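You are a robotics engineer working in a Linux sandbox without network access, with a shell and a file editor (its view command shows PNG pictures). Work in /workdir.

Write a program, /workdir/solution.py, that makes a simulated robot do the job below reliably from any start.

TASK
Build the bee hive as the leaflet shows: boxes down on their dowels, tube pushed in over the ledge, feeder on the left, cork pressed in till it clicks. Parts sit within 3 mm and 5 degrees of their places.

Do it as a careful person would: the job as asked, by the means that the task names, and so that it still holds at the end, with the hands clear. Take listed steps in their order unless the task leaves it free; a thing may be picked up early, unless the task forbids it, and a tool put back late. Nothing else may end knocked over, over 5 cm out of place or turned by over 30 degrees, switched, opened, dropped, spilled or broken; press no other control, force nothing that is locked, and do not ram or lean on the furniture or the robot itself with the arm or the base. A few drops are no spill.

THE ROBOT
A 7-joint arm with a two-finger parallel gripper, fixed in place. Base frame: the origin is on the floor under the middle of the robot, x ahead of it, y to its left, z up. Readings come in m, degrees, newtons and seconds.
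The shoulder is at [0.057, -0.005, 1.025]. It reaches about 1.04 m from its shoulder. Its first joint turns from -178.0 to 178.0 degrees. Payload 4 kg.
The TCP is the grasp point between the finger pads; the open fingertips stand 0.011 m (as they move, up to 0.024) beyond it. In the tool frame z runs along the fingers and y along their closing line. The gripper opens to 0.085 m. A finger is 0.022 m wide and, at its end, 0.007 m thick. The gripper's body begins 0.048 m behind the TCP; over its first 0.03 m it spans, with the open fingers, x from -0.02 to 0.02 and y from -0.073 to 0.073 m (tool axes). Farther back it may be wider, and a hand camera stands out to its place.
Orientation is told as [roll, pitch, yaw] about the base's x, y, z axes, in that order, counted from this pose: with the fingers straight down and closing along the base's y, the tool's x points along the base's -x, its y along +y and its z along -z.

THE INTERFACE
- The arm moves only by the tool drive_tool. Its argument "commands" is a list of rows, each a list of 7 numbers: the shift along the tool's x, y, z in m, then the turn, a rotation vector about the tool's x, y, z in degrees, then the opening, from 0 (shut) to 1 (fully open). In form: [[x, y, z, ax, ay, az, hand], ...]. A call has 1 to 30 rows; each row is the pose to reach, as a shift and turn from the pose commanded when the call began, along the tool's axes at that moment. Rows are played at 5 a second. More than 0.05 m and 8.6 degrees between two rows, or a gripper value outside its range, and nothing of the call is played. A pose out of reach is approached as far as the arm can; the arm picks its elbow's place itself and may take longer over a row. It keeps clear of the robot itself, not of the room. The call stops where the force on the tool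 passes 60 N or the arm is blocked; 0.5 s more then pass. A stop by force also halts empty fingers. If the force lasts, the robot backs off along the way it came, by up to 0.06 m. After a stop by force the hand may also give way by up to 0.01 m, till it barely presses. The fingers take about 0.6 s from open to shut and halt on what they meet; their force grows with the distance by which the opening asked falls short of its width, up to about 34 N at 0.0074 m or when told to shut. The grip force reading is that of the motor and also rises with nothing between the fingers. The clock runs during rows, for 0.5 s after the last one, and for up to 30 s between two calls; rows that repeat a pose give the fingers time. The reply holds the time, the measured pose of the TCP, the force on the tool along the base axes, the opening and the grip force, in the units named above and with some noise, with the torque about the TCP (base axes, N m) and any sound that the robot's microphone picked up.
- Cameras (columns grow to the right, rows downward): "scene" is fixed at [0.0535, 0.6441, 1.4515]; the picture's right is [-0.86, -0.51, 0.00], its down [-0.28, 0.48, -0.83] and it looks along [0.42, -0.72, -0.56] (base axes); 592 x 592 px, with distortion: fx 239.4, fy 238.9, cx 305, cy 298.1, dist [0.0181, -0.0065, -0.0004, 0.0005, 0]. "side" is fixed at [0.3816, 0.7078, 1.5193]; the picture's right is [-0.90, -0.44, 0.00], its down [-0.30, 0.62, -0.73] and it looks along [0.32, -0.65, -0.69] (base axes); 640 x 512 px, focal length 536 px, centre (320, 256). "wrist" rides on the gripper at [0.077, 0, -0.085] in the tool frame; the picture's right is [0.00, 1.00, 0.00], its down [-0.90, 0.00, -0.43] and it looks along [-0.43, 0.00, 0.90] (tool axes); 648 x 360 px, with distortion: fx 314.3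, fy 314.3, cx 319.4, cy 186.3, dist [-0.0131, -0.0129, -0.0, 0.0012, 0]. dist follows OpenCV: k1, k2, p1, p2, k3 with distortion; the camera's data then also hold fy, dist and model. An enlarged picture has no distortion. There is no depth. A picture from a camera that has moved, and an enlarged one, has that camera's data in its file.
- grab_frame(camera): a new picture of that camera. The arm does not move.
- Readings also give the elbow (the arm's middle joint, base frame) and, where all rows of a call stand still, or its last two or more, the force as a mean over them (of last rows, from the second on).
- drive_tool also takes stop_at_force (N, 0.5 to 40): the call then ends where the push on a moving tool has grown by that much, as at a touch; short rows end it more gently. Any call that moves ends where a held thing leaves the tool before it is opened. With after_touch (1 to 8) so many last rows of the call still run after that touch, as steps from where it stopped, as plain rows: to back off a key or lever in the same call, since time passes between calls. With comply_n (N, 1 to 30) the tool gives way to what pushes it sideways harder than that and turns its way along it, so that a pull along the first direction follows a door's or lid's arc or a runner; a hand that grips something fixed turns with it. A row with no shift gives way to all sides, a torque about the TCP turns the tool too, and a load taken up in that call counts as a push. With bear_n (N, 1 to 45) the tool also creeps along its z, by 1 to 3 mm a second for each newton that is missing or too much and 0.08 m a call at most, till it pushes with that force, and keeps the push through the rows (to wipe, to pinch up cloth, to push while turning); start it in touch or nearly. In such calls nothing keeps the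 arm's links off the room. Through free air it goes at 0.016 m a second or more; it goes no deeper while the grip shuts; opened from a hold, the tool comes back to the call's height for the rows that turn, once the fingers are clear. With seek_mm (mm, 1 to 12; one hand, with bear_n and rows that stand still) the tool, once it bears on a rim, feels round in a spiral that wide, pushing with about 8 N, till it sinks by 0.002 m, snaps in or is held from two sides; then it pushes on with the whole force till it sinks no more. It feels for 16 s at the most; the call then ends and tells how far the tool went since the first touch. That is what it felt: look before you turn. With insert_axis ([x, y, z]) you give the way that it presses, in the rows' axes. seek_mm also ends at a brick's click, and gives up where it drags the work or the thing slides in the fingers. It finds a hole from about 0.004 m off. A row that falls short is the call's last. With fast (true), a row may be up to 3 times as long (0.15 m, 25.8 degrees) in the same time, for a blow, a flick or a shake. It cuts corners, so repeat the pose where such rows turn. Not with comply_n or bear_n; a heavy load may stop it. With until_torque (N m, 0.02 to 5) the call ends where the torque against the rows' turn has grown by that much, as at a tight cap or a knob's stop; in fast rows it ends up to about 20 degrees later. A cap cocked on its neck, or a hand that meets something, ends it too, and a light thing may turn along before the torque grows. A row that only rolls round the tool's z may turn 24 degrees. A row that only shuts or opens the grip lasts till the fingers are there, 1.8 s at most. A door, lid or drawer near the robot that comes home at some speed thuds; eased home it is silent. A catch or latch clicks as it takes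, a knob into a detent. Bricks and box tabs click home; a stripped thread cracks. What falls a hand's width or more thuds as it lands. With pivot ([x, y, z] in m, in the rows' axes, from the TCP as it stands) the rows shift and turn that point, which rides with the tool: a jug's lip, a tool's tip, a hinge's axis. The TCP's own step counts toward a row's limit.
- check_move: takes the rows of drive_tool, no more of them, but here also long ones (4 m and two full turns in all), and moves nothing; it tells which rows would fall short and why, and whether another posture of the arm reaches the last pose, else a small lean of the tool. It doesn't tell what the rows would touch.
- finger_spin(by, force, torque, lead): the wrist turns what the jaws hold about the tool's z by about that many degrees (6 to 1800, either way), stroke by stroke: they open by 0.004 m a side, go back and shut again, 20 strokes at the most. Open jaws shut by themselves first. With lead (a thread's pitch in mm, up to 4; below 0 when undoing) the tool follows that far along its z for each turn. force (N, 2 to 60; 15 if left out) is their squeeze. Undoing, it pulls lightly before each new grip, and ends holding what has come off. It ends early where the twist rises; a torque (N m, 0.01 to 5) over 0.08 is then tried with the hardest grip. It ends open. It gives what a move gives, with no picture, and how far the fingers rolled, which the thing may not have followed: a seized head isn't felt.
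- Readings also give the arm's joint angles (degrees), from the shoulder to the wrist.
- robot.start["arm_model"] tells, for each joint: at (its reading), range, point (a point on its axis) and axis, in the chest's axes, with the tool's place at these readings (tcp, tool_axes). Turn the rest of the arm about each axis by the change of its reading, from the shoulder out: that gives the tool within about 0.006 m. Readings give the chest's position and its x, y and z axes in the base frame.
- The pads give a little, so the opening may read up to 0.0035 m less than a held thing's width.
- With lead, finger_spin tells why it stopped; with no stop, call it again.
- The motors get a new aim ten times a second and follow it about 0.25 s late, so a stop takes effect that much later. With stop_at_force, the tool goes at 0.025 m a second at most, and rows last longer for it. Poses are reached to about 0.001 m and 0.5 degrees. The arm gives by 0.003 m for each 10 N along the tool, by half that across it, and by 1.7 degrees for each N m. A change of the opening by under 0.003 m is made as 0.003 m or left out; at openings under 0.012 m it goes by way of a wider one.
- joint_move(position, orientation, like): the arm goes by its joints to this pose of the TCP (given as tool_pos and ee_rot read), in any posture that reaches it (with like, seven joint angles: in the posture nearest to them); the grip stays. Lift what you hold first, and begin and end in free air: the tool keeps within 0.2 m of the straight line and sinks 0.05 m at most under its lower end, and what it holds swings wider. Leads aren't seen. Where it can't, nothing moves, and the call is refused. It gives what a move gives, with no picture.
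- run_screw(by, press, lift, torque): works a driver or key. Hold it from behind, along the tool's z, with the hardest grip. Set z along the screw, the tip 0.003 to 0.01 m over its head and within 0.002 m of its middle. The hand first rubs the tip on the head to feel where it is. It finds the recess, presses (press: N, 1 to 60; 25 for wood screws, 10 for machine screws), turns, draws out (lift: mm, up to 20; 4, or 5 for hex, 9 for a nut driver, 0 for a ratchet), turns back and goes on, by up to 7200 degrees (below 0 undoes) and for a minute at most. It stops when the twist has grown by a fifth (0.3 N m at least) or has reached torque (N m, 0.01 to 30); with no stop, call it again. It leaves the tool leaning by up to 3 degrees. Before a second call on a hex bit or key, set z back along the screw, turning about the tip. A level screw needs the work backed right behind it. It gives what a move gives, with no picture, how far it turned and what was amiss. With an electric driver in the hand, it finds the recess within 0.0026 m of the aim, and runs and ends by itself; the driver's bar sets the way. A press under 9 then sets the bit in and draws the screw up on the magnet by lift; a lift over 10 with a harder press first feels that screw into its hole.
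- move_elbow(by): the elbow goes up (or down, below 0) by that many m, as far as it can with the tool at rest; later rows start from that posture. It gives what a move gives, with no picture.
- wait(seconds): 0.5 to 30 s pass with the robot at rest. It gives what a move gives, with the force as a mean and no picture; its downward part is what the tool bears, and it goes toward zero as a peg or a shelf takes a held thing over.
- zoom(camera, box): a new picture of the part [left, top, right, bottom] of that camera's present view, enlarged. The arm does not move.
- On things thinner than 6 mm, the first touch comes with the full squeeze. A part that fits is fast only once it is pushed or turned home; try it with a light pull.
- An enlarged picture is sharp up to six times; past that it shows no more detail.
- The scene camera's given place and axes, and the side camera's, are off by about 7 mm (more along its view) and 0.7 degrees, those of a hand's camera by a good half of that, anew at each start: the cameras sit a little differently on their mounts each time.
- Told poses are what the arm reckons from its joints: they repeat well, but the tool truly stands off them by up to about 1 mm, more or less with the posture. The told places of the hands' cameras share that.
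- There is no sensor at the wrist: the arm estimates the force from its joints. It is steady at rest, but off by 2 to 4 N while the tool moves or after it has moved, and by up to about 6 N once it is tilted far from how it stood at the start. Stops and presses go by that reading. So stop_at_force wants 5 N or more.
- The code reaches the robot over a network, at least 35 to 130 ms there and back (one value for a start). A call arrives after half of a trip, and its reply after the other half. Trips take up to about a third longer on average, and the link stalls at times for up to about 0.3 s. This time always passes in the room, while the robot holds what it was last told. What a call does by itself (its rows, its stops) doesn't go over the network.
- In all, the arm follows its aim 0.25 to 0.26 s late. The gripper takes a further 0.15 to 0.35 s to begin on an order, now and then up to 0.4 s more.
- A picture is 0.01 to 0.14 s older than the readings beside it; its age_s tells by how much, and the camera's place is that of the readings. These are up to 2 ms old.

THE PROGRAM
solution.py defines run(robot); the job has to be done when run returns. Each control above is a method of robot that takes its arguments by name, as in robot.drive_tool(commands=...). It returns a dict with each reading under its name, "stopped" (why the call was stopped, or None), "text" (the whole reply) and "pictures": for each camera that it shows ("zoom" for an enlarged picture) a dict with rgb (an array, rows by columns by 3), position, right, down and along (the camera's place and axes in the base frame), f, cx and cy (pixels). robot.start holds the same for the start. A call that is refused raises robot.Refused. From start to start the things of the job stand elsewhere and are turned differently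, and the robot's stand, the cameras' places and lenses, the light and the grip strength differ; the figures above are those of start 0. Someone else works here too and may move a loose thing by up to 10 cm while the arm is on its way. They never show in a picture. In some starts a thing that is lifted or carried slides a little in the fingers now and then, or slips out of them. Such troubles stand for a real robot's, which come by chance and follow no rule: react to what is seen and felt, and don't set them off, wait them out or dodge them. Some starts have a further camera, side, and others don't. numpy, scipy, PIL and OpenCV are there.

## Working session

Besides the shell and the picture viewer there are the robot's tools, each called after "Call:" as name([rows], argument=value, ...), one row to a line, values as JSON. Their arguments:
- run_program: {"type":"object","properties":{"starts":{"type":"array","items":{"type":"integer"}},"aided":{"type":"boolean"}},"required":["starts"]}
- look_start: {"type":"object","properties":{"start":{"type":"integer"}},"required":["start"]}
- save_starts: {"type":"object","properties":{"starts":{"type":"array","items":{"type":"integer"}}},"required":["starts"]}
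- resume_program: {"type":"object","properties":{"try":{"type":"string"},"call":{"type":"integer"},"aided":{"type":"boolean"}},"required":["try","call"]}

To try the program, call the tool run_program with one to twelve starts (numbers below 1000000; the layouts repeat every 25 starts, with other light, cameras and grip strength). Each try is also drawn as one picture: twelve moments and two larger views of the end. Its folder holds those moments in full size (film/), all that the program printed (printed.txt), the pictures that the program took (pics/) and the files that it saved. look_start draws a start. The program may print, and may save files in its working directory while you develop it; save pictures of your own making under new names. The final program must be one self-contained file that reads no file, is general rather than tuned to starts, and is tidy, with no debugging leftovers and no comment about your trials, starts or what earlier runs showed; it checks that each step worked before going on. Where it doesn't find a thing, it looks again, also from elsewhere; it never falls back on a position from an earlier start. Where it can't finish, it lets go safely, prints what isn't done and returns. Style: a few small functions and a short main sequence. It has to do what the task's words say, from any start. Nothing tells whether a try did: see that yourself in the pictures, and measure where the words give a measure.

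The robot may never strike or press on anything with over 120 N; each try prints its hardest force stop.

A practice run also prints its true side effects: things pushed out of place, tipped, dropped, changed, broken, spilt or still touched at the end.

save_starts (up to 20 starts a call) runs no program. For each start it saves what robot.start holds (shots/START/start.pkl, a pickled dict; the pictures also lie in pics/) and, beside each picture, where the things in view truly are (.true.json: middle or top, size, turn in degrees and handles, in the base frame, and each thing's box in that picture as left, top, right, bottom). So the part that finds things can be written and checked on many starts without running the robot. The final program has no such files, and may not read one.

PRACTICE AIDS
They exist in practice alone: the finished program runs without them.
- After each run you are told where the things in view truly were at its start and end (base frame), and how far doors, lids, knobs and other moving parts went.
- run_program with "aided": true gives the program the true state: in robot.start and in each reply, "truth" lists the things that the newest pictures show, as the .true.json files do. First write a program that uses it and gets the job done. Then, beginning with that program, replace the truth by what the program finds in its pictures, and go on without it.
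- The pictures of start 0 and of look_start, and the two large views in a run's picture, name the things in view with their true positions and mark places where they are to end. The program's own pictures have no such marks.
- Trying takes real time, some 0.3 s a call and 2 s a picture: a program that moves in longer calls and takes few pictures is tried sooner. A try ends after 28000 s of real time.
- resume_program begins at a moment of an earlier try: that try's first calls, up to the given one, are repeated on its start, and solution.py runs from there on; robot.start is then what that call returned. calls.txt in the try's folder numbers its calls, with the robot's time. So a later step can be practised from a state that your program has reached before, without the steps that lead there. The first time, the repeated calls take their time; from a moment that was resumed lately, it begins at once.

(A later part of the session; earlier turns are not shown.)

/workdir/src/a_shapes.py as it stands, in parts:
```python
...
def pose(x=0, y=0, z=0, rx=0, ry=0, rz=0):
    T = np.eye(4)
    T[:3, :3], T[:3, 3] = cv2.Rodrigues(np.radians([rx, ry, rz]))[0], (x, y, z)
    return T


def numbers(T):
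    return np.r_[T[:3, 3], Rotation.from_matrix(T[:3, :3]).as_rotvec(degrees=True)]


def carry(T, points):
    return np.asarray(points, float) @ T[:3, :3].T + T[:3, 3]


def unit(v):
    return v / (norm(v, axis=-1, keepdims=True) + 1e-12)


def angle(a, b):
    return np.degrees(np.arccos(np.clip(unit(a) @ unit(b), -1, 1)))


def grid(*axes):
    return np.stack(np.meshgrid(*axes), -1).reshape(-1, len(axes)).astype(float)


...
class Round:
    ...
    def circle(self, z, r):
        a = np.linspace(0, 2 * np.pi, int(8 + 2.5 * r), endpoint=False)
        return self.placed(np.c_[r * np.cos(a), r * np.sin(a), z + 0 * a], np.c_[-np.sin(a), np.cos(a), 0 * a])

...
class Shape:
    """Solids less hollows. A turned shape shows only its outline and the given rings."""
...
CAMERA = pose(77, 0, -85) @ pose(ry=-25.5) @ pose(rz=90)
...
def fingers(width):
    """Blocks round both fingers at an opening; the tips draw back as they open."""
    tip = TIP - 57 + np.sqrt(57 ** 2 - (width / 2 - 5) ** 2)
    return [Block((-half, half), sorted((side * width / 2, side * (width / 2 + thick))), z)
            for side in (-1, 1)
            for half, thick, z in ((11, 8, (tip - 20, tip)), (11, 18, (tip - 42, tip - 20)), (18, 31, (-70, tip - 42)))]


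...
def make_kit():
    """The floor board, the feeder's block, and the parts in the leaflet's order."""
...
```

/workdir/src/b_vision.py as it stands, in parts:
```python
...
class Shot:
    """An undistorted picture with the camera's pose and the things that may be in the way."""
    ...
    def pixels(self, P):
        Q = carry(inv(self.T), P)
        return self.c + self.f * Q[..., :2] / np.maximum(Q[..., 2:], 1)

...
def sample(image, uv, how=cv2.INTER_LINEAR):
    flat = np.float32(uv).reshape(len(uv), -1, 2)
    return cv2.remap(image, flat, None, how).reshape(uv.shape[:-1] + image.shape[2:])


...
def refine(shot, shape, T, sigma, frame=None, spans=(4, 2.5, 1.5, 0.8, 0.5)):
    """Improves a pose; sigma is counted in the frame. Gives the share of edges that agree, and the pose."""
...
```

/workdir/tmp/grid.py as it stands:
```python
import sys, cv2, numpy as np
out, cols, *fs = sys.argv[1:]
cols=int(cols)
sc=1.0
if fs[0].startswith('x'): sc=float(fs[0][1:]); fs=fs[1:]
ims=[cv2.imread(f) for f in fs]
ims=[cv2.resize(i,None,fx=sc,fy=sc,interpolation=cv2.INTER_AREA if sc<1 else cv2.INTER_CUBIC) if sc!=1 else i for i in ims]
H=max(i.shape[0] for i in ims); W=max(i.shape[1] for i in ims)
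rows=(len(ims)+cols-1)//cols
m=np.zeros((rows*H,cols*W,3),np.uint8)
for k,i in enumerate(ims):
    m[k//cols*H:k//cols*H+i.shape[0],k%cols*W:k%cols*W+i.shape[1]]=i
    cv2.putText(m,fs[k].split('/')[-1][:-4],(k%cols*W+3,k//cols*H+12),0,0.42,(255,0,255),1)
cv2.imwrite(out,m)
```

```bash
cd /workdir && R=runs/006_start0 && python3 tmp/grid.py tmp/a.png 2 $R/08_blue.png $R/09_blue.png $R/10_blue.png $R/03_floor.png $R/05_floor.png $R/12_tube.png && cat tmp/dims.py | head -80
```

```text
import sys, pickle; sys.path.insert(0, 'tmp')
from vis import *
log = pickle.load(open('runs/006_start0/log.pkl', 'rb'))
for l in []:
    T = inv(pose(l['p'], l['R'])) @ Picture(l['pic']).T
    print(np.round(T[:3, 3], 4), np.round(Rotation.from_matrix(T[:3, :3]).as_rotvec(degrees=True), 2))
def dowels(d, z): return [Round([(z - 1, d['dr']), (z + d['dh'] - d['dc'], d['dr']), (z + d['dh'], d['dt'])], (s * d['dp'], s * d['dp'], 0)) for s in (-1, 1)]
def sq(h, z): return Block((-h, h), (-h, h), z)
DW = dict(dr=4, dh=11, dc=4, dt=2, dp=59)
models = dict(
 floor=(dict(h=70, t=18, b=8, bx0=-124, bx1=80, by=80, lx=-106, ly=29, lz=-3, **DW), lambda d: Shape([sq(d['h'], (-d['t'], 0)), Block((d['bx0'], d['bx1']), (-d['by'], d['by']), (-d['t'] - d['b'], -d['t'])), Block((d['lx'], -d['h']), (-d['ly'], d['ly']), (-d['t'], d['lz']))] + dowels(d, 0)), [0.6735, -0.008, 0.764, 0], ['h']),
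 blue=(dict(h=70, t=50, i=48, hz=20, hr=9, **DW), lambda d: Shape([sq(d['h'], (0, d['t']))] + dowels(d, d['t']), [sq(d['i'], (0, d['t'])), Round([(-d['h'], d['hr']), (-d['i'], d['hr'])], (0, 0, d['hz']), turn(0, 90, 0))]), [0.596, 0.2, 0.74, 96], []),
 green=(dict(h=70, t=50, i=48, fz=4, fo=30, **DW), lambda d: Shape([sq(d['h'], (0, d['t']))] + dowels(d, d['t']), [sq(d['i'], (d['fz'], d['t'])), sq(d['fo'], (0, d['fz']))]), [0.793, 0.2, 0.74, 196], []),
 yellow=(dict(h=70, t=35, i=48, fz=4, fo=12, **DW), lambda d: Shape([sq(d['h'], (0, d['t']))] + dowels(d, d['t']), [sq(d['i'], (d['fz'], d['t'])), sq(d['fo'], (0, d['fz']))]), [0.616, -0.23, 0.74, 113], []),
 lid=(dict(h=74, t=20, bx=58, by=7.5, bz=38, fy=37, fr=10.5, rr=23, cy=-37, cr=9.5), lambda d: Shape([sq(d['h'], (0, d['t'])), Block((-d['bx'], d['bx']), (-d['by'], d['by']), (d['t'], d['bz'])), Round([(d['t'] - 1, d['rr']), (d['t'] + .3, d['rr'])], (0, d['fy'], 0))], [Round([(0, d['fr']), (d['t'] + .3, d['fr'])], (0, d['fy'], 0)), Round([(0, d['cr']), (d['t'], d['cr'])], (0, d['cy'], 0))]), [0.601, -0.442, 0.74, 17], []),
 cork=(dict(r0=7, c=2, r1=8.8, s=12, r2=12.4, t=30, c2=1), lambda d: Shape([Round([(0, d['r0']), (d['c'], d['r1']), (d['s'], d['r1']), (d['s'] + .01, d['r2']), (d['t'] - d['c2'], d['r2']), (d['t'], d['r2'] - d['c2'])])], smooth=True), [0.617, 0.361, 0.74, 0], ['t']),
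 feeder=(dict(r0=8, c=2, r1=10, s=14, r2=18, s2=23, r3=16.5, t=60, c2=3), lambda d: Shape([Round([(0, d['r0']), (d['c'], d['r1']), (d['s'], d['r1']), (d['s'] + .01, d['r2']), (d['s2'], d['r2']), (d['s2'] + .01, d['r3']), (d['t'] - d['c2'], d['r3']), (d['t'] - .3 * d['c2'], d['r3'] - .3 * d['c2']), (d['t'], d['r3'] - d['c2'])])], smooth=True), [0.754, 0.426, 0.74, 0], ['t']),
 tube=(dict(r0=6, c=3, r1=7.7, s=26, r2=10, r3=11, t=52), lambda d: Shape([Round([(-26, d['r0']), (d['c'] - 26, d['r1']), (d['s'] - 26, d['r1']), (d['s'] - 26 + .01, d['r2']), (d['s'] - 24.5, d['r3']), (d['s'] - 23, d['r2']), (d['t'] - 26, d['r2'])], R=turn(0, -90, 0))], smooth=True), [0.535, 0.337, 0.75, 30], []),
)
def draw(pic, M, sh, name):
    eye = inv(M)[:3, 3]; P, D = sh.all_edges(eye); k = sh.shown(P, D, eye)
    im = cv2.resize(pic.rgb[..., ::-1], None, fx=2, fy=2, interpolation=cv2.INTER_CUBIC)
    for u in pic.pix(carry(M, P[k])): cv2.circle(im, tuple(np.int32((u * 2 + .5) * 16)), 20, (255, 0, 255), -1, cv2.LINE_AA, 4)
    cv2.imwrite(name, im)
def solve(name, X, freeX, dims_free=True, spans=(14, 10, 6, 4, 3, 3, 2.5)):
    d, mk, p0, fixed = models[name]; d = dict(d)
    pics = [Picture(l['pic']) for l in log if l['name'] == name]
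    T = pose(p0[:3], turn(0, 0, p0[3])); E = np.zeros((len(pics), 6))
    for it, span in enumerate(spans):
        keys = [k for k in d if k not in fixed] if dims_free and it > 1 else []
        sh = mk(d); obs = []
        for pic, e in zip(pics, E):
            M = inv(pic.T @ X @ nudge(e)) @ T; eye = inv(M)[:3, 3]
            P, D = sh.all_edges(eye); k = sh.shown(P, D, eye)
            q, n, w, _ = match(pic, M, P[k], D[k], span); obs.append((eye, k, q, n, w))
        def unpack(v):
            dd = dict(d); dd.update({k: d[k] + x for k, x in zip(keys, v[12:])})
            return pose(T[:3, 3] + v[:3] * 1e-3, turn(0, 0, v[5]) @ T[:3, :3]), X @ nudge(v[6:12] * freeX), dd, E + v[12 + len(keys):].reshape(-1, 6)
        def res(v):
            T2, X2, dd, E2 = unpack(v); s2 = mk(dd); out = []
            for pic, e, (eye, k, q, n, w) in zip(pics, E2, obs):
                P = s2.all_edges(eye)[0]
                if len(P) != len(k): return np.full(NR[0], 1e3)
                r = ((pic.pix(carry(inv(pic.T @ X2 @ nudge(e)) @ T2, P[k])) - q) * n).sum(1)
                sc = span / 5
                out.append(w * np.sign(r) * sc * np.sqrt(np.log1p((r / sc) ** 2)))
            out = np.concatenate(out + [v[:12 + len(keys)] * .1, X2[:3, 3] * 1e3 / 4, Rotation.from_matrix(X2[:3, :3]).as_rotvec(degrees=True) / .4, (E2 / [.3, .3, .3, .05, .05, .05]).ravel()]); NR[0] = len(out)
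            return out
        NR = [0]
        v = least_squares(res, np.zeros(12 + len(keys) + E.size), max_nfev=8, diff_step=None).x
        T, X, d, E = unpack(v)
    r = res(v)
    print(name, 'pose', np.round(T[:3, 3], 4), round(np.degrees(np.arctan2(T[1, 0], T[0, 0])), 2), 'rms %.2f' % np.sqrt(np.mean(r ** 2)), {k: round(float(x), 2) for k, x in d.items()})
    print('   X', np.round(X[:3, 3] * 1e3, 2), np.round(Rotation.from_matrix(X[:3, :3]).as_rotvec(degrees=True), 2), 'E', np.round(E, 2).tolist())
    for i, (pic, e) in enumerate(zip(pics, E)): draw(pic, inv(pic.T @ X @ nudge(e)) @ T, mk(d), f'tmp/fit_{name}{i}.png')
    return X
if __name__ == '__main__':
    X = solve('floor', np.eye(4), 1)
    pickle.dump(X, open('tmp/X0.pkl', 'wb'))
    for n in ['blue', 'green', 'yellow', 'lid']: solve(n, X, 0)
    for n in ['cork', 'feeder', 'tube']: solve(n, X, 0, spans=(25, 15, 10, 8, 6, 4, 3, 3))
```

View /workdir/tmp/a.png

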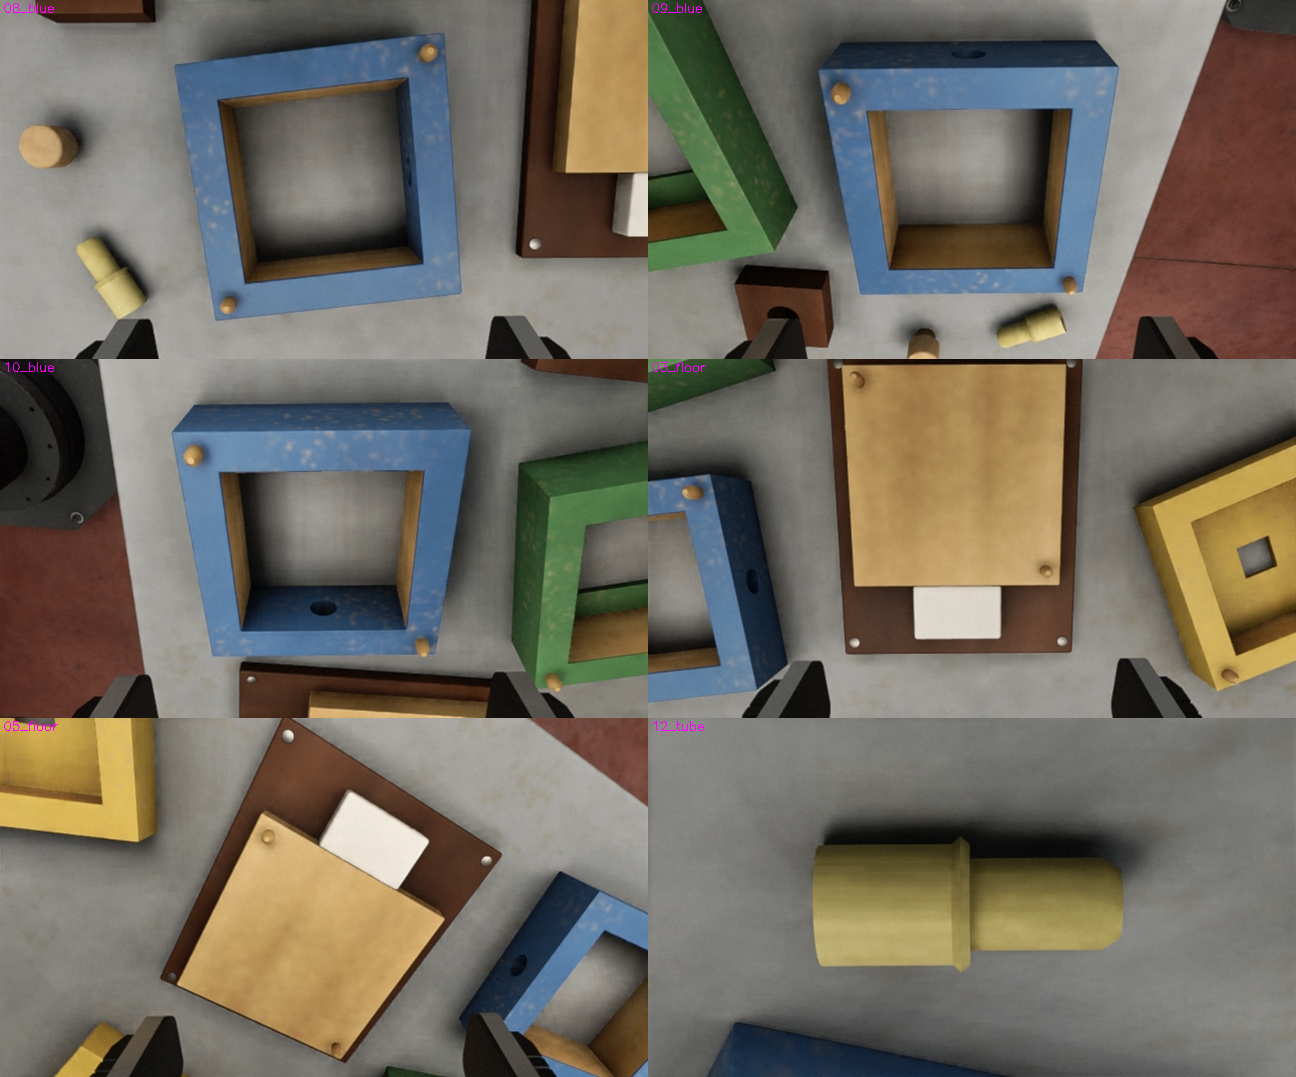

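```bash
cd /workdir && cat > tmp/hole.py <<'EOF'
import sys, pickle
exec(open('src/a_shapes.py').read()); exec(open('src/b_vision.py').read())
floor, block, kit = make_kit()
log = pickle.load(open('runs/006_start0/log.pkl', 'rb'))
X = pickle.load(open('tmp/X0.pkl','rb')); X[:3,3]*=1000
def mk(l):
    T = pose(*l['p'] * 1000); T[:3, :3] = l['R']
    return Shot(l['pic'], X, [128,128,128], [(Shape(fingers(85)), T)])
ims=[]
for i,xw in ((3,-70),(5,-70),(9,-70),(10,-50),(4,-70),(6,-70),(7,-70)):
    sh=mk(log[i]); q,T=refine(sh,kit[0].shape,pose(596,200,740,0,0,96),(3,3,1,.3,.3,3))
    print(i,round(q,2),numbers(T).round(1))
    P=grid(np.arange(30,-30,-.15),np.arange(55,-5,-.15)); P=np.c_[xw+0*P[:,0],P].reshape(400,400,3)
    im=np.uint8(np.clip(sample(sh.rgb,sh.pixels(carry(T,P)),cv2.INTER_CUBIC)*2,0,255))[...,::-1].copy()
    for z in range(0,51,5): cv2.line(im,(0,int((55-z)/.15)),(12,int((55-z)/.15)),(0,255,255))
    cv2.circle(im,(200,int((55-22)/.15)),int(8.5/.15),(255,0,255))
    ims.append(im)
cv2.imwrite('tmp/a.png',np.hstack(ims[:4]))
EOF
python3 tmp/hole.py
```

```text
3 0.85 [ 5.959e+02  2.000e+02  7.401e+02  3.000e-01 -2.000e-01  9.630e+01]
5 0.83 [ 5.959e+02  2.005e+02  7.395e+02  2.000e-01 -4.000e-01  9.630e+01]
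9 0.92 [ 5.968e+02  1.995e+02  7.399e+02 -1.000e-01 -3.000e-01  9.620e+01]
10 0.92 [ 5.968e+02  1.989e+02  7.401e+02 -3.000e-01 -1.000e-01  9.640e+01]
4 0.72 [596.  200.3 740.1  -0.    0.   96.3]
6 0 [596. 200. 740.   0.   0.  96.]
7 0.88 [ 5.972e+02  1.998e+02  7.396e+02  1.000e-01 -1.000e-01  9.630e+01]
```

View /workdir/tmp/a.png

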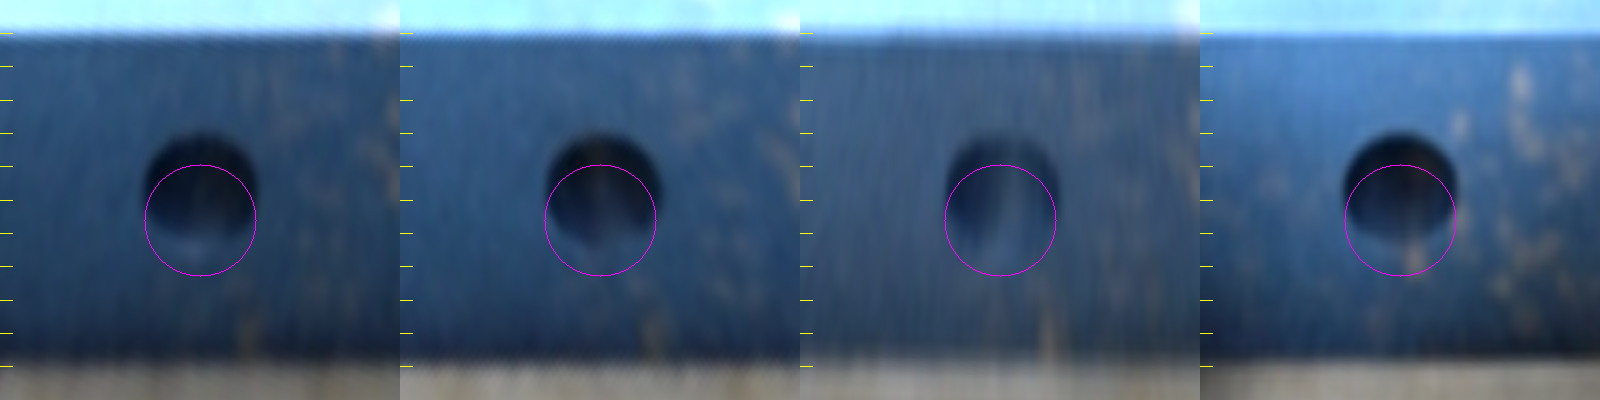

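```bash
cd /workdir && cat > tmp/t.py <<'EOF'
import pickle, json, numpy as np
np.set_printoptions(suppress=True, linewidth=160)
exec(open('src/a_shapes.py').read())
s = pickle.load(open('shots/0/start.pkl','rb'))
print(s.keys())
am = s['arm_model']
print(json.dumps(am)[:1500])
log = pickle.load(open('runs/006_start0/log.pkl', 'rb'))
print(log[3]['r'].keys()); print(log[3]['r']['text'])
SH=np.array([60,0,1025])
for l in log:
    T = pose(*l['p'] * 1000); T[:3, :3] = l['R']
    w = carry(T,[0,0,-309.5])-SH; d=norm(w)
    drop=np.degrees(np.arccos((d*d+314.4**2-420.8**2)/(2*d*314.4)))
    side=unit(np.cross([0,0,1],w)); fore=carry(pose(0,0,0,*side*drop),unit(w))
    hinge=unit(np.cross(fore,T[:3,2]))
    tw=np.degrees(np.arctan2(hinge@T[:3,0],-hinge@T[:3,1]))
    j=[v for k,v in l['r'].items() if 'joint' in k][0]
    print(l['name'], round(d), 'bend %.1f twist %.1f'%(angle(fore,T[:3,2]),tw), np.round(j,1))
for n in ('blue','green','yellow','red'):
    print(n,[ [round((t['yaw']+90+180)%360-180) for t in json.load(open(f'shots/{k}/pics/000_scene.true.json'))['things'] if t['name'].startswith(n)] for k in range(25)])
EOF
python3 tmp/t.py
```

```text
dict_keys(['stopped', 'text', 'time', 'tool_pos', 'ee_rot', 'wrist_force', 'ft_torque', 'grip_width', 'gripper_force', 'joint angles', 'elbow', 'chest position', 'chest axes', 'pictures', 'arm_model'])
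{"at": [-32.08, 19.32, 12.46, 87.91, -4.25, 73.19, -134.97], "range": [[-175.0, 175.0], [-126.0, 126.0], [-175.0, 175.0], [2.0, 145.0], [-175.0, 175.0], [-117.0, 117.0], [-175.0, 175.0]], "point": [[0.06, 0.0, -0.1284], [0.0571, -0.0046, 0.0], [0.1127, -0.0469, 0.1985], [0.1761, -0.0793, 0.3966], [0.3214, -0.2161, 0.336], [0.3931, -0.2878, 0.3055], [0.3933, -0.2878, 0.138]], "axis": [[0.0, 0.0, 1.0], [0.5311, 0.8473, 0.0], [-0.2803, 0.1757, -0.9437], [0.6912, 0.7192, -0.0714], [-0.6759, 0.6782, 0.2884], [0.7082, 0.706, -0.0005], [-0.0002, 0.0009, 1.0]], "slides": [false, false, false, false, false, false, false], "tcp": [0.3933, -0.288, -0.004], "tool_axes": [[-1.0, 0.0011, -0.0002], [0.0011, 1.0, -0.0009], [0.0002, -0.0009, -1.0]]}
dict_keys(['stopped', 'text', 'time', 'tool_pos', 'ee_rot', 'wrist_force', 'ft_torque', 'grip_width', 'gripper_force', 'joint angles', 'elbow', "joints allow a turn about the tool's z of", 'chest position', 'chest axes'])
time: 20.2
tool_pos: [0.5961, -0.0197, 0.9482]
ee_rot: [0.1, 15.0, -180.0]
wrist_force: [-0.1, 0.5, 2.1]
ft_torque: [-0.09, 0.03, -0.06]
grip_width: 0.0851
gripper_force: 0.0
joint angles: [-5.0, 26.0, -3.5, 93.9, 1.6, 45.1, 1.1]
elbow: [0.243, -0.0209, 1.4031]
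joints allow a turn about the tool's z of: [230.0, -220.0]
chest position: [-0.0002, 0.0001, 1.0246]
chest axes: [[1.0, 0.0, 0.0], [0.0, 1.0, 0.0], [0.0, 0.0, 1.0]]
survey 614 bend 81.2 twist 0.1 [ 0.1 21.2  0.5 67.5 -0.3 81.2  0.5]
survey 624 bend 80.9 twist -0.0 [-29.1  22.6  15.4  65.1  -7.1  81.2   5. ]
survey 621 bend 80.1 twist 0.2 [ 28.8  23.8 -19.   64.8   8.9  80.6  -5.8]
floor 508 bend 45.2 twist 2.8 [-5.  26.  -3.5 93.9  1.6 45.1  1.1]
floor 616 bend 73.3 twist -86.2 [  6.1  40.2  19.3  67.5 -12.9  74.3 -77.3]
floor 607 bend 72.5 twist -147.0 [  14.4   40.7   33.7   70.3  -21.8   75.4 -131.5]
floor 617 bend 73.7 twist 90.8 [-12.2  41.9 -23.1  66.1  15.4  75.1  80.5]
floor 432 bend 33.8 twist 112.4 [ -6.6  24.3 -26.5 109.1  47.1  40.4  98.9]
blue 516 bend 47.5 twist -30.4 [ 24.4  27.2  -1.1  91.9   9.2  47.6 -30.8]
blue 601 bend 70.1 twist -90.9 [ 17.1  38.4  12.3  71.7 -18.8  71.5 -85.2]
blue 644 bend 80.4 twist 64.8 [ 20.4  46.7 -20.7  57.9  23.4  82.9  56.4]
tube 610 bend 72.1 twist -57.5 [ 11.3  54.9  -4.   68.4 -32.3  71.  -59.2]
tube 648 bend 81.7 twist 54.4 [ 50.3  60.8 -13.6  56.5  42.1  85.6  49.3]
tube 460 bend 24.4 twist -10.6 [ 32.   34.3  -7.  103.9  14.   24.9 -18.8]
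cork 688 bend 82.8 twist -70.1 [ 15.1  64.7  -3.6  41.5 -26.1  82.2 -71.3]
cork 718 bend 95.6 twist 67.4 [51.2 73.6 -1.7 24.6 34.2 96.  67.3]
feeder 735 bend 109.0 twist 77.0 [ 51.3  79.4  -0.1   1.1  34.8 109.5  77.6]
feeder 600 bend 38.7 twist -113.9 [  21.7   47.9    6.1   71.7  -43.4   40.8 -110. ]
green 474 bend 5.3 twist -7.4 [ 14.5  33.7  -1.3 101.1  11.9   5.5 -12. ]
green 703 bend 81.0 twist 124.2 [ 16.5  58.9 -32.2  33.5  40.6  85.2 115.6]
yellow 535 bend 47.1 twist 3.3 [-25.4  30.5  -3.7  87.7   1.9  47.1   1.5]
yellow 650 bend 79.1 twist -76.1 [-25.5  46.8  14.8  56.6 -20.6  80.7 -70. ]
yellow 581 bend 61.6 twist 120.3 [-30.5  39.6 -28.9  75.6  29.6  66.2 106.3]
lid 537 bend 33.3 twist -1.3 [-37.3  34.2   2.9  87.4  -2.5  33.4   1.4]
lid 683 bend 78.4 twist -114.8 [ -37.4   54.1   27.2   44.7  -31.5   81.9 -105.4]
lid 665 bend 72.9 twist 131.4 [-39.5  50.9 -16.4  50.6  21.2  74.5 125. ]
blue [[96], [-178], [-2], [-159], [95], [-166], [13], [-24], [6], [89], [172], [-1], [-12], [3], [-1], [-10], [-95], [10], [-4], [-177], [1], [5], [-2], [3], [82]]
green [[-164], [-46], [4], [108], [9], [9], [3], [-7], [135], [-14], [0], [25], [-131], [169], [-3], [9], [-76], [-91], [-11], [-156], [-102], [136], [-3], [-174], [-89]]
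yellow [[113, 77], [92, 78], [7, -50], [89, 116], [7, 81], [17, 165], [-168, 74], [9, -16], [167, 161], [-2, -39], [-73, -111], [-86, -151], [-5, -113], [62, 7], [-3, -92], [129, 110], [82, 110], [-100, -147], [10, 29], [-8, 17], [-11, 156], [18, 45], [-7, -44], [-131, 119], [-14, 10]]
red [[17], [-95], [-88], [31], [-69], [-177], [-114], [137], [138], [-136], [52], [-4], [-174], [-31], [-172], [-100], [-132], [-121], [167], [101], [6], [178], [18], [63], [37]]
```

```bash
cd /workdir && cat > tmp/t.py <<'EOF'
import pickle, json, numpy as np
np.set_printoptions(suppress=True, linewidth=160)
for k in range(0,25,2):
    s = pickle.load(open(f'shots/{k}/start.pkl','rb'))
    w=s['pictures']['wrist']
    print(k, s['chest position'], s['chest axes'][0], s['tool_pos'], s['ee_rot'], s['arm_model']['point'][0], w['rgb'].shape, round(w['f'],1), round(w['cx'],1), round(w['cy'],1), {k:v for k,v in w.items() if k not in ('rgb','position','right','down','along','f','cx','cy')})
EOF
python3 tmp/t.py; cat runs/007_start5/calls.txt | head -30
```

```text
0 [-0.0002, 0.0001, 1.0246] [1.0, -0.0002, 0.0] [0.3933, -0.2878, 1.0209] [-0.1, 0.0, -0.1] [0.06, 0.0, -0.1284] (360, 648, 3) 314.3 319.4 186.3 {'fy': 314.3, 'dist': array([-0.0131, -0.0129, -0.    ,  0.0012,  0.    ]), 'model': 'radial', 'age_s': 0.046}
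2 [0.0, 0.0001, 1.0249] [1.0, -0.0002, 0.0] [0.3451, 0.304, 1.0204] [0.0, 0.0, 0.0] [0.06, 0.0, -0.1284] (360, 648, 3) 314.3 319.4 186.3 {'fy': 314.3, 'dist': array([-0.0131, -0.0129, -0.    ,  0.0012,  0.    ]), 'model': 'radial', 'age_s': 0.09}
4 [0.0, -0.0, 1.0247] [1.0, 0.0, 0.0] [0.4434, -0.1177, 1.096] [0.0, 0.0, 0.0] [0.06, 0.0, -0.1284] (360, 648, 3) 314.3 319.4 186.3 {'fy': 314.3, 'dist': array([-0.0131, -0.0129, -0.    ,  0.0012,  0.    ]), 'model': 'radial', 'age_s': 0.113}
6 [-0.0001, 0.0001, 1.0248] [1.0, -0.0002, 0.0] [0.4452, 0.1723, 0.9933] [0.0, 0.0, 0.0] [0.06, 0.0, -0.1284] (360, 648, 3) 314.3 319.4 186.3 {'fy': 314.3, 'dist': array([-0.0131, -0.0129, -0.    ,  0.0012,  0.    ]), 'model': 'radial', 'age_s': 0.047}
8 [0.0, 0.0001, 1.0248] [1.0, -0.0002, 0.0] [0.3057, 0.3433, 1.0935] [0.0, 0.0, 0.0] [0.06, 0.0, -0.1284] (360, 648, 3) 314.3 319.4 186.3 {'fy': 314.3, 'dist': array([-0.0131, -0.0129, -0.    ,  0.0012,  0.    ]), 'model': 'radial', 'age_s': 0.067}
10 [-0.0, 0.0001, 1.0248] [1.0, -0.0002, 0.0] [0.4224, 0.1656, 1.0711] [0.0, -0.1, 0.0] [0.06, 0.0, -0.1284] (360, 648, 3) 314.3 319.4 186.3 {'fy': 314.3, 'dist': array([-0.0131, -0.0129, -0.    ,  0.0012,  0.    ]), 'model': 'radial', 'age_s': 0.021}
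12 [0.0001, -0.0001, 1.0247] [1.0, -0.0002, 0.0] [0.4949, -0.0112, 1.0705] [0.0, -0.1, -0.1] [0.06, 0.0, -0.1284] (360, 648, 3) 314.3 319.4 186.3 {'fy': 314.3, 'dist': array([-0.0131, -0.0129, -0.    ,  0.0012,  0.    ]), 'model': 'radial', 'age_s': 0.086}
14 [0.0001, -0.0001, 1.0247] [1.0, -0.0002, 0.0] [0.455, 0.0656, 1.0516] [0.0, 0.0, 0.0] [0.06, 0.0, -0.1284] (360, 648, 3) 314.3 319.4 186.3 {'fy': 314.3, 'dist': array([-0.0131, -0.0129, -0.    ,  0.0012,  0.    ]), 'model': 'radial', 'age_s': 0.029}
16 [-0.0001, 0.0001, 1.0249] [1.0, -0.0002, 0.0] [0.4589, 0.2583, 1.0507] [0.0, 0.0, -0.1] [0.06, 0.0, -0.1284] (360, 648, 3) 314.3 319.4 186.3 {'fy': 314.3, 'dist': array([-0.0131, -0.0129, -0.    ,  0.0012,  0.    ]), 'model': 'radial', 'age_s': 0.035}
18 [0.0, 0.0001, 1.0247] [1.0, -0.0002, 0.0] [0.4974, -0.2195, 1.0397] [0.0, -0.1, 0.1] [0.06, 0.0, -0.1284] (360, 648, 3) 314.3 319.4 186.3 {'fy': 314.3, 'dist': array([-0.0131, -0.0129, -0.    ,  0.0012,  0.    ]), 'model': 'radial', 'age_s': 0.097}
20 [-0.0001, -0.0001, 1.0248] [1.0, -0.0002, 0.0] [0.4872, -0.188, 1.0377] [0.0, 0.1, 0.0] [0.06, 0.0, -0.1284] (360, 648, 3) 314.3 319.4 186.3 {'fy': 314.3, 'dist': array([-0.0131, -0.0129, -0.    ,  0.0012,  0.    ]), 'model': 'radial', 'age_s': 0.043}
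22 [-0.0002, -0.0002, 1.0249] [1.0, -0.0002, 0.0] [0.4013, 0.2491, 1.0972] [0.0, 0.1, -0.1] [0.06, 0.0, -0.1284] (360, 648, 3) 314.3 319.4 186.3 {'fy': 314.3, 'dist': array([-0.0131, -0.0129, -0.    ,  0.0012,  0.    ]), 'model': 'radial', 'age_s': 0.113}
24 [0.0, 0.0001, 1.0249] [1.0, -0.0002, 0.0] [0.3945, 0.2378, 1.1008] [0.1, -0.1, -0.2] [0.06, 0.0, -0.1284] (360, 648, 3) 314.3 319.4 186.3 {'fy': 314.3, 'dist': array([-0.0131, -0.0129, -0.    ,  0.0012,  0.    ]), 'model': 'radial', 'age_s': 0.029}
1 7.5 s joint_move
2 8.6 s drive_tool
3 8.7 s zoom
4 9.8 s wait
5 9.9 s zoom
6 12.5 s drive_tool
7 12.5 s zoom
8 13.7 s wait
9 13.7 s zoom
10 13.8 s zoom
11 13.9 s zoom
12 17.9 s drive_tool
13 18.0 s zoom
14 19.1 s wait
15 19.2 s zoom
16 19.3 s zoom
17 19.4 s zoom
18 19.6 s zoom
19 19.6 s zoom
20 22.5 s drive_tool
21 22.6 s grab_frame
```

```bash
cd /workdir && cat > tmp/t.py <<'EOF'
import pickle, json, numpy as np
np.set_printoptions(suppress=True, linewidth=160, precision=3)
exec(open('src/a_shapes.py').read())
log = pickle.load(open('runs/007_start5/log.pkl', 'rb'))
for l in log:
    d=l['pic']; T = pose(*l['p'] * 1000); T[:3, :3] = l['R']
    C=pose(*np.multiply(d['position'],1000)); C[:3,:3]=np.c_[d['right'],d['down'],d['along']]
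    print(l['name'], numbers(inv(T@CAMERA)@C), round(d['f'],1), round(d['cx'],1), round(d['cy'],1), d['rgb'].shape)
EOF
python3 tmp/t.py
```

```text
survey [-0.494 -0.803  0.534  0.009  0.06   0.027] 297.4 320.3 186.0 (359, 648, 3)
floor [-0.494 -0.819  0.436  0.026  0.063  0.033] 479.7 350.3 102.5 (359, 648, 3)
survey [-0.813  0.155  0.042  0.098  0.057 -0.018] 297.4 320.3 186.0 (359, 648, 3)
yellow [-0.584 -0.06   0.305  0.026 -0.019 -0.063] 811.6 542.4 -1.9 (359, 648, 3)
yellow [-0.584 -0.06   0.305  0.026 -0.019 -0.064] 825.6 919.6 199.5 (359, 648, 3)
red [-0.584 -0.06   0.305  0.023 -0.02  -0.068] 867.4 325.5 226.1 (359, 648, 3)
survey [-0.304 -0.659  0.481 -0.031  0.002 -0.029] 297.4 320.3 186.0 (359, 648, 3)
blue [-0.385 -0.733  0.392 -0.02   0.011 -0.034] 814.2 236.4 55.2 (359, 648, 3)
green [-0.385 -0.733  0.392 -0.02   0.008 -0.031] 853.1 93.6 272.3 (359, 648, 3)
syrup [-0.386 -0.716  0.49  -0.02   0.008 -0.029] 1941.9 196.6 533.9 (359, 648, 3)
bamboo [-0.386 -0.716  0.49  -0.023  0.008 -0.033] 1944.9 453.8 125.5 (359, 648, 3)
cork [-0.386 -0.716  0.49  -0.025  0.006 -0.033] 2043.8 330.2 751.6 (359, 648, 3)
leaf [-0.685 -0.224  0.4    0.022  0.039 -0.024] 314.3 319.4 186.3 (360, 648, 3)
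```

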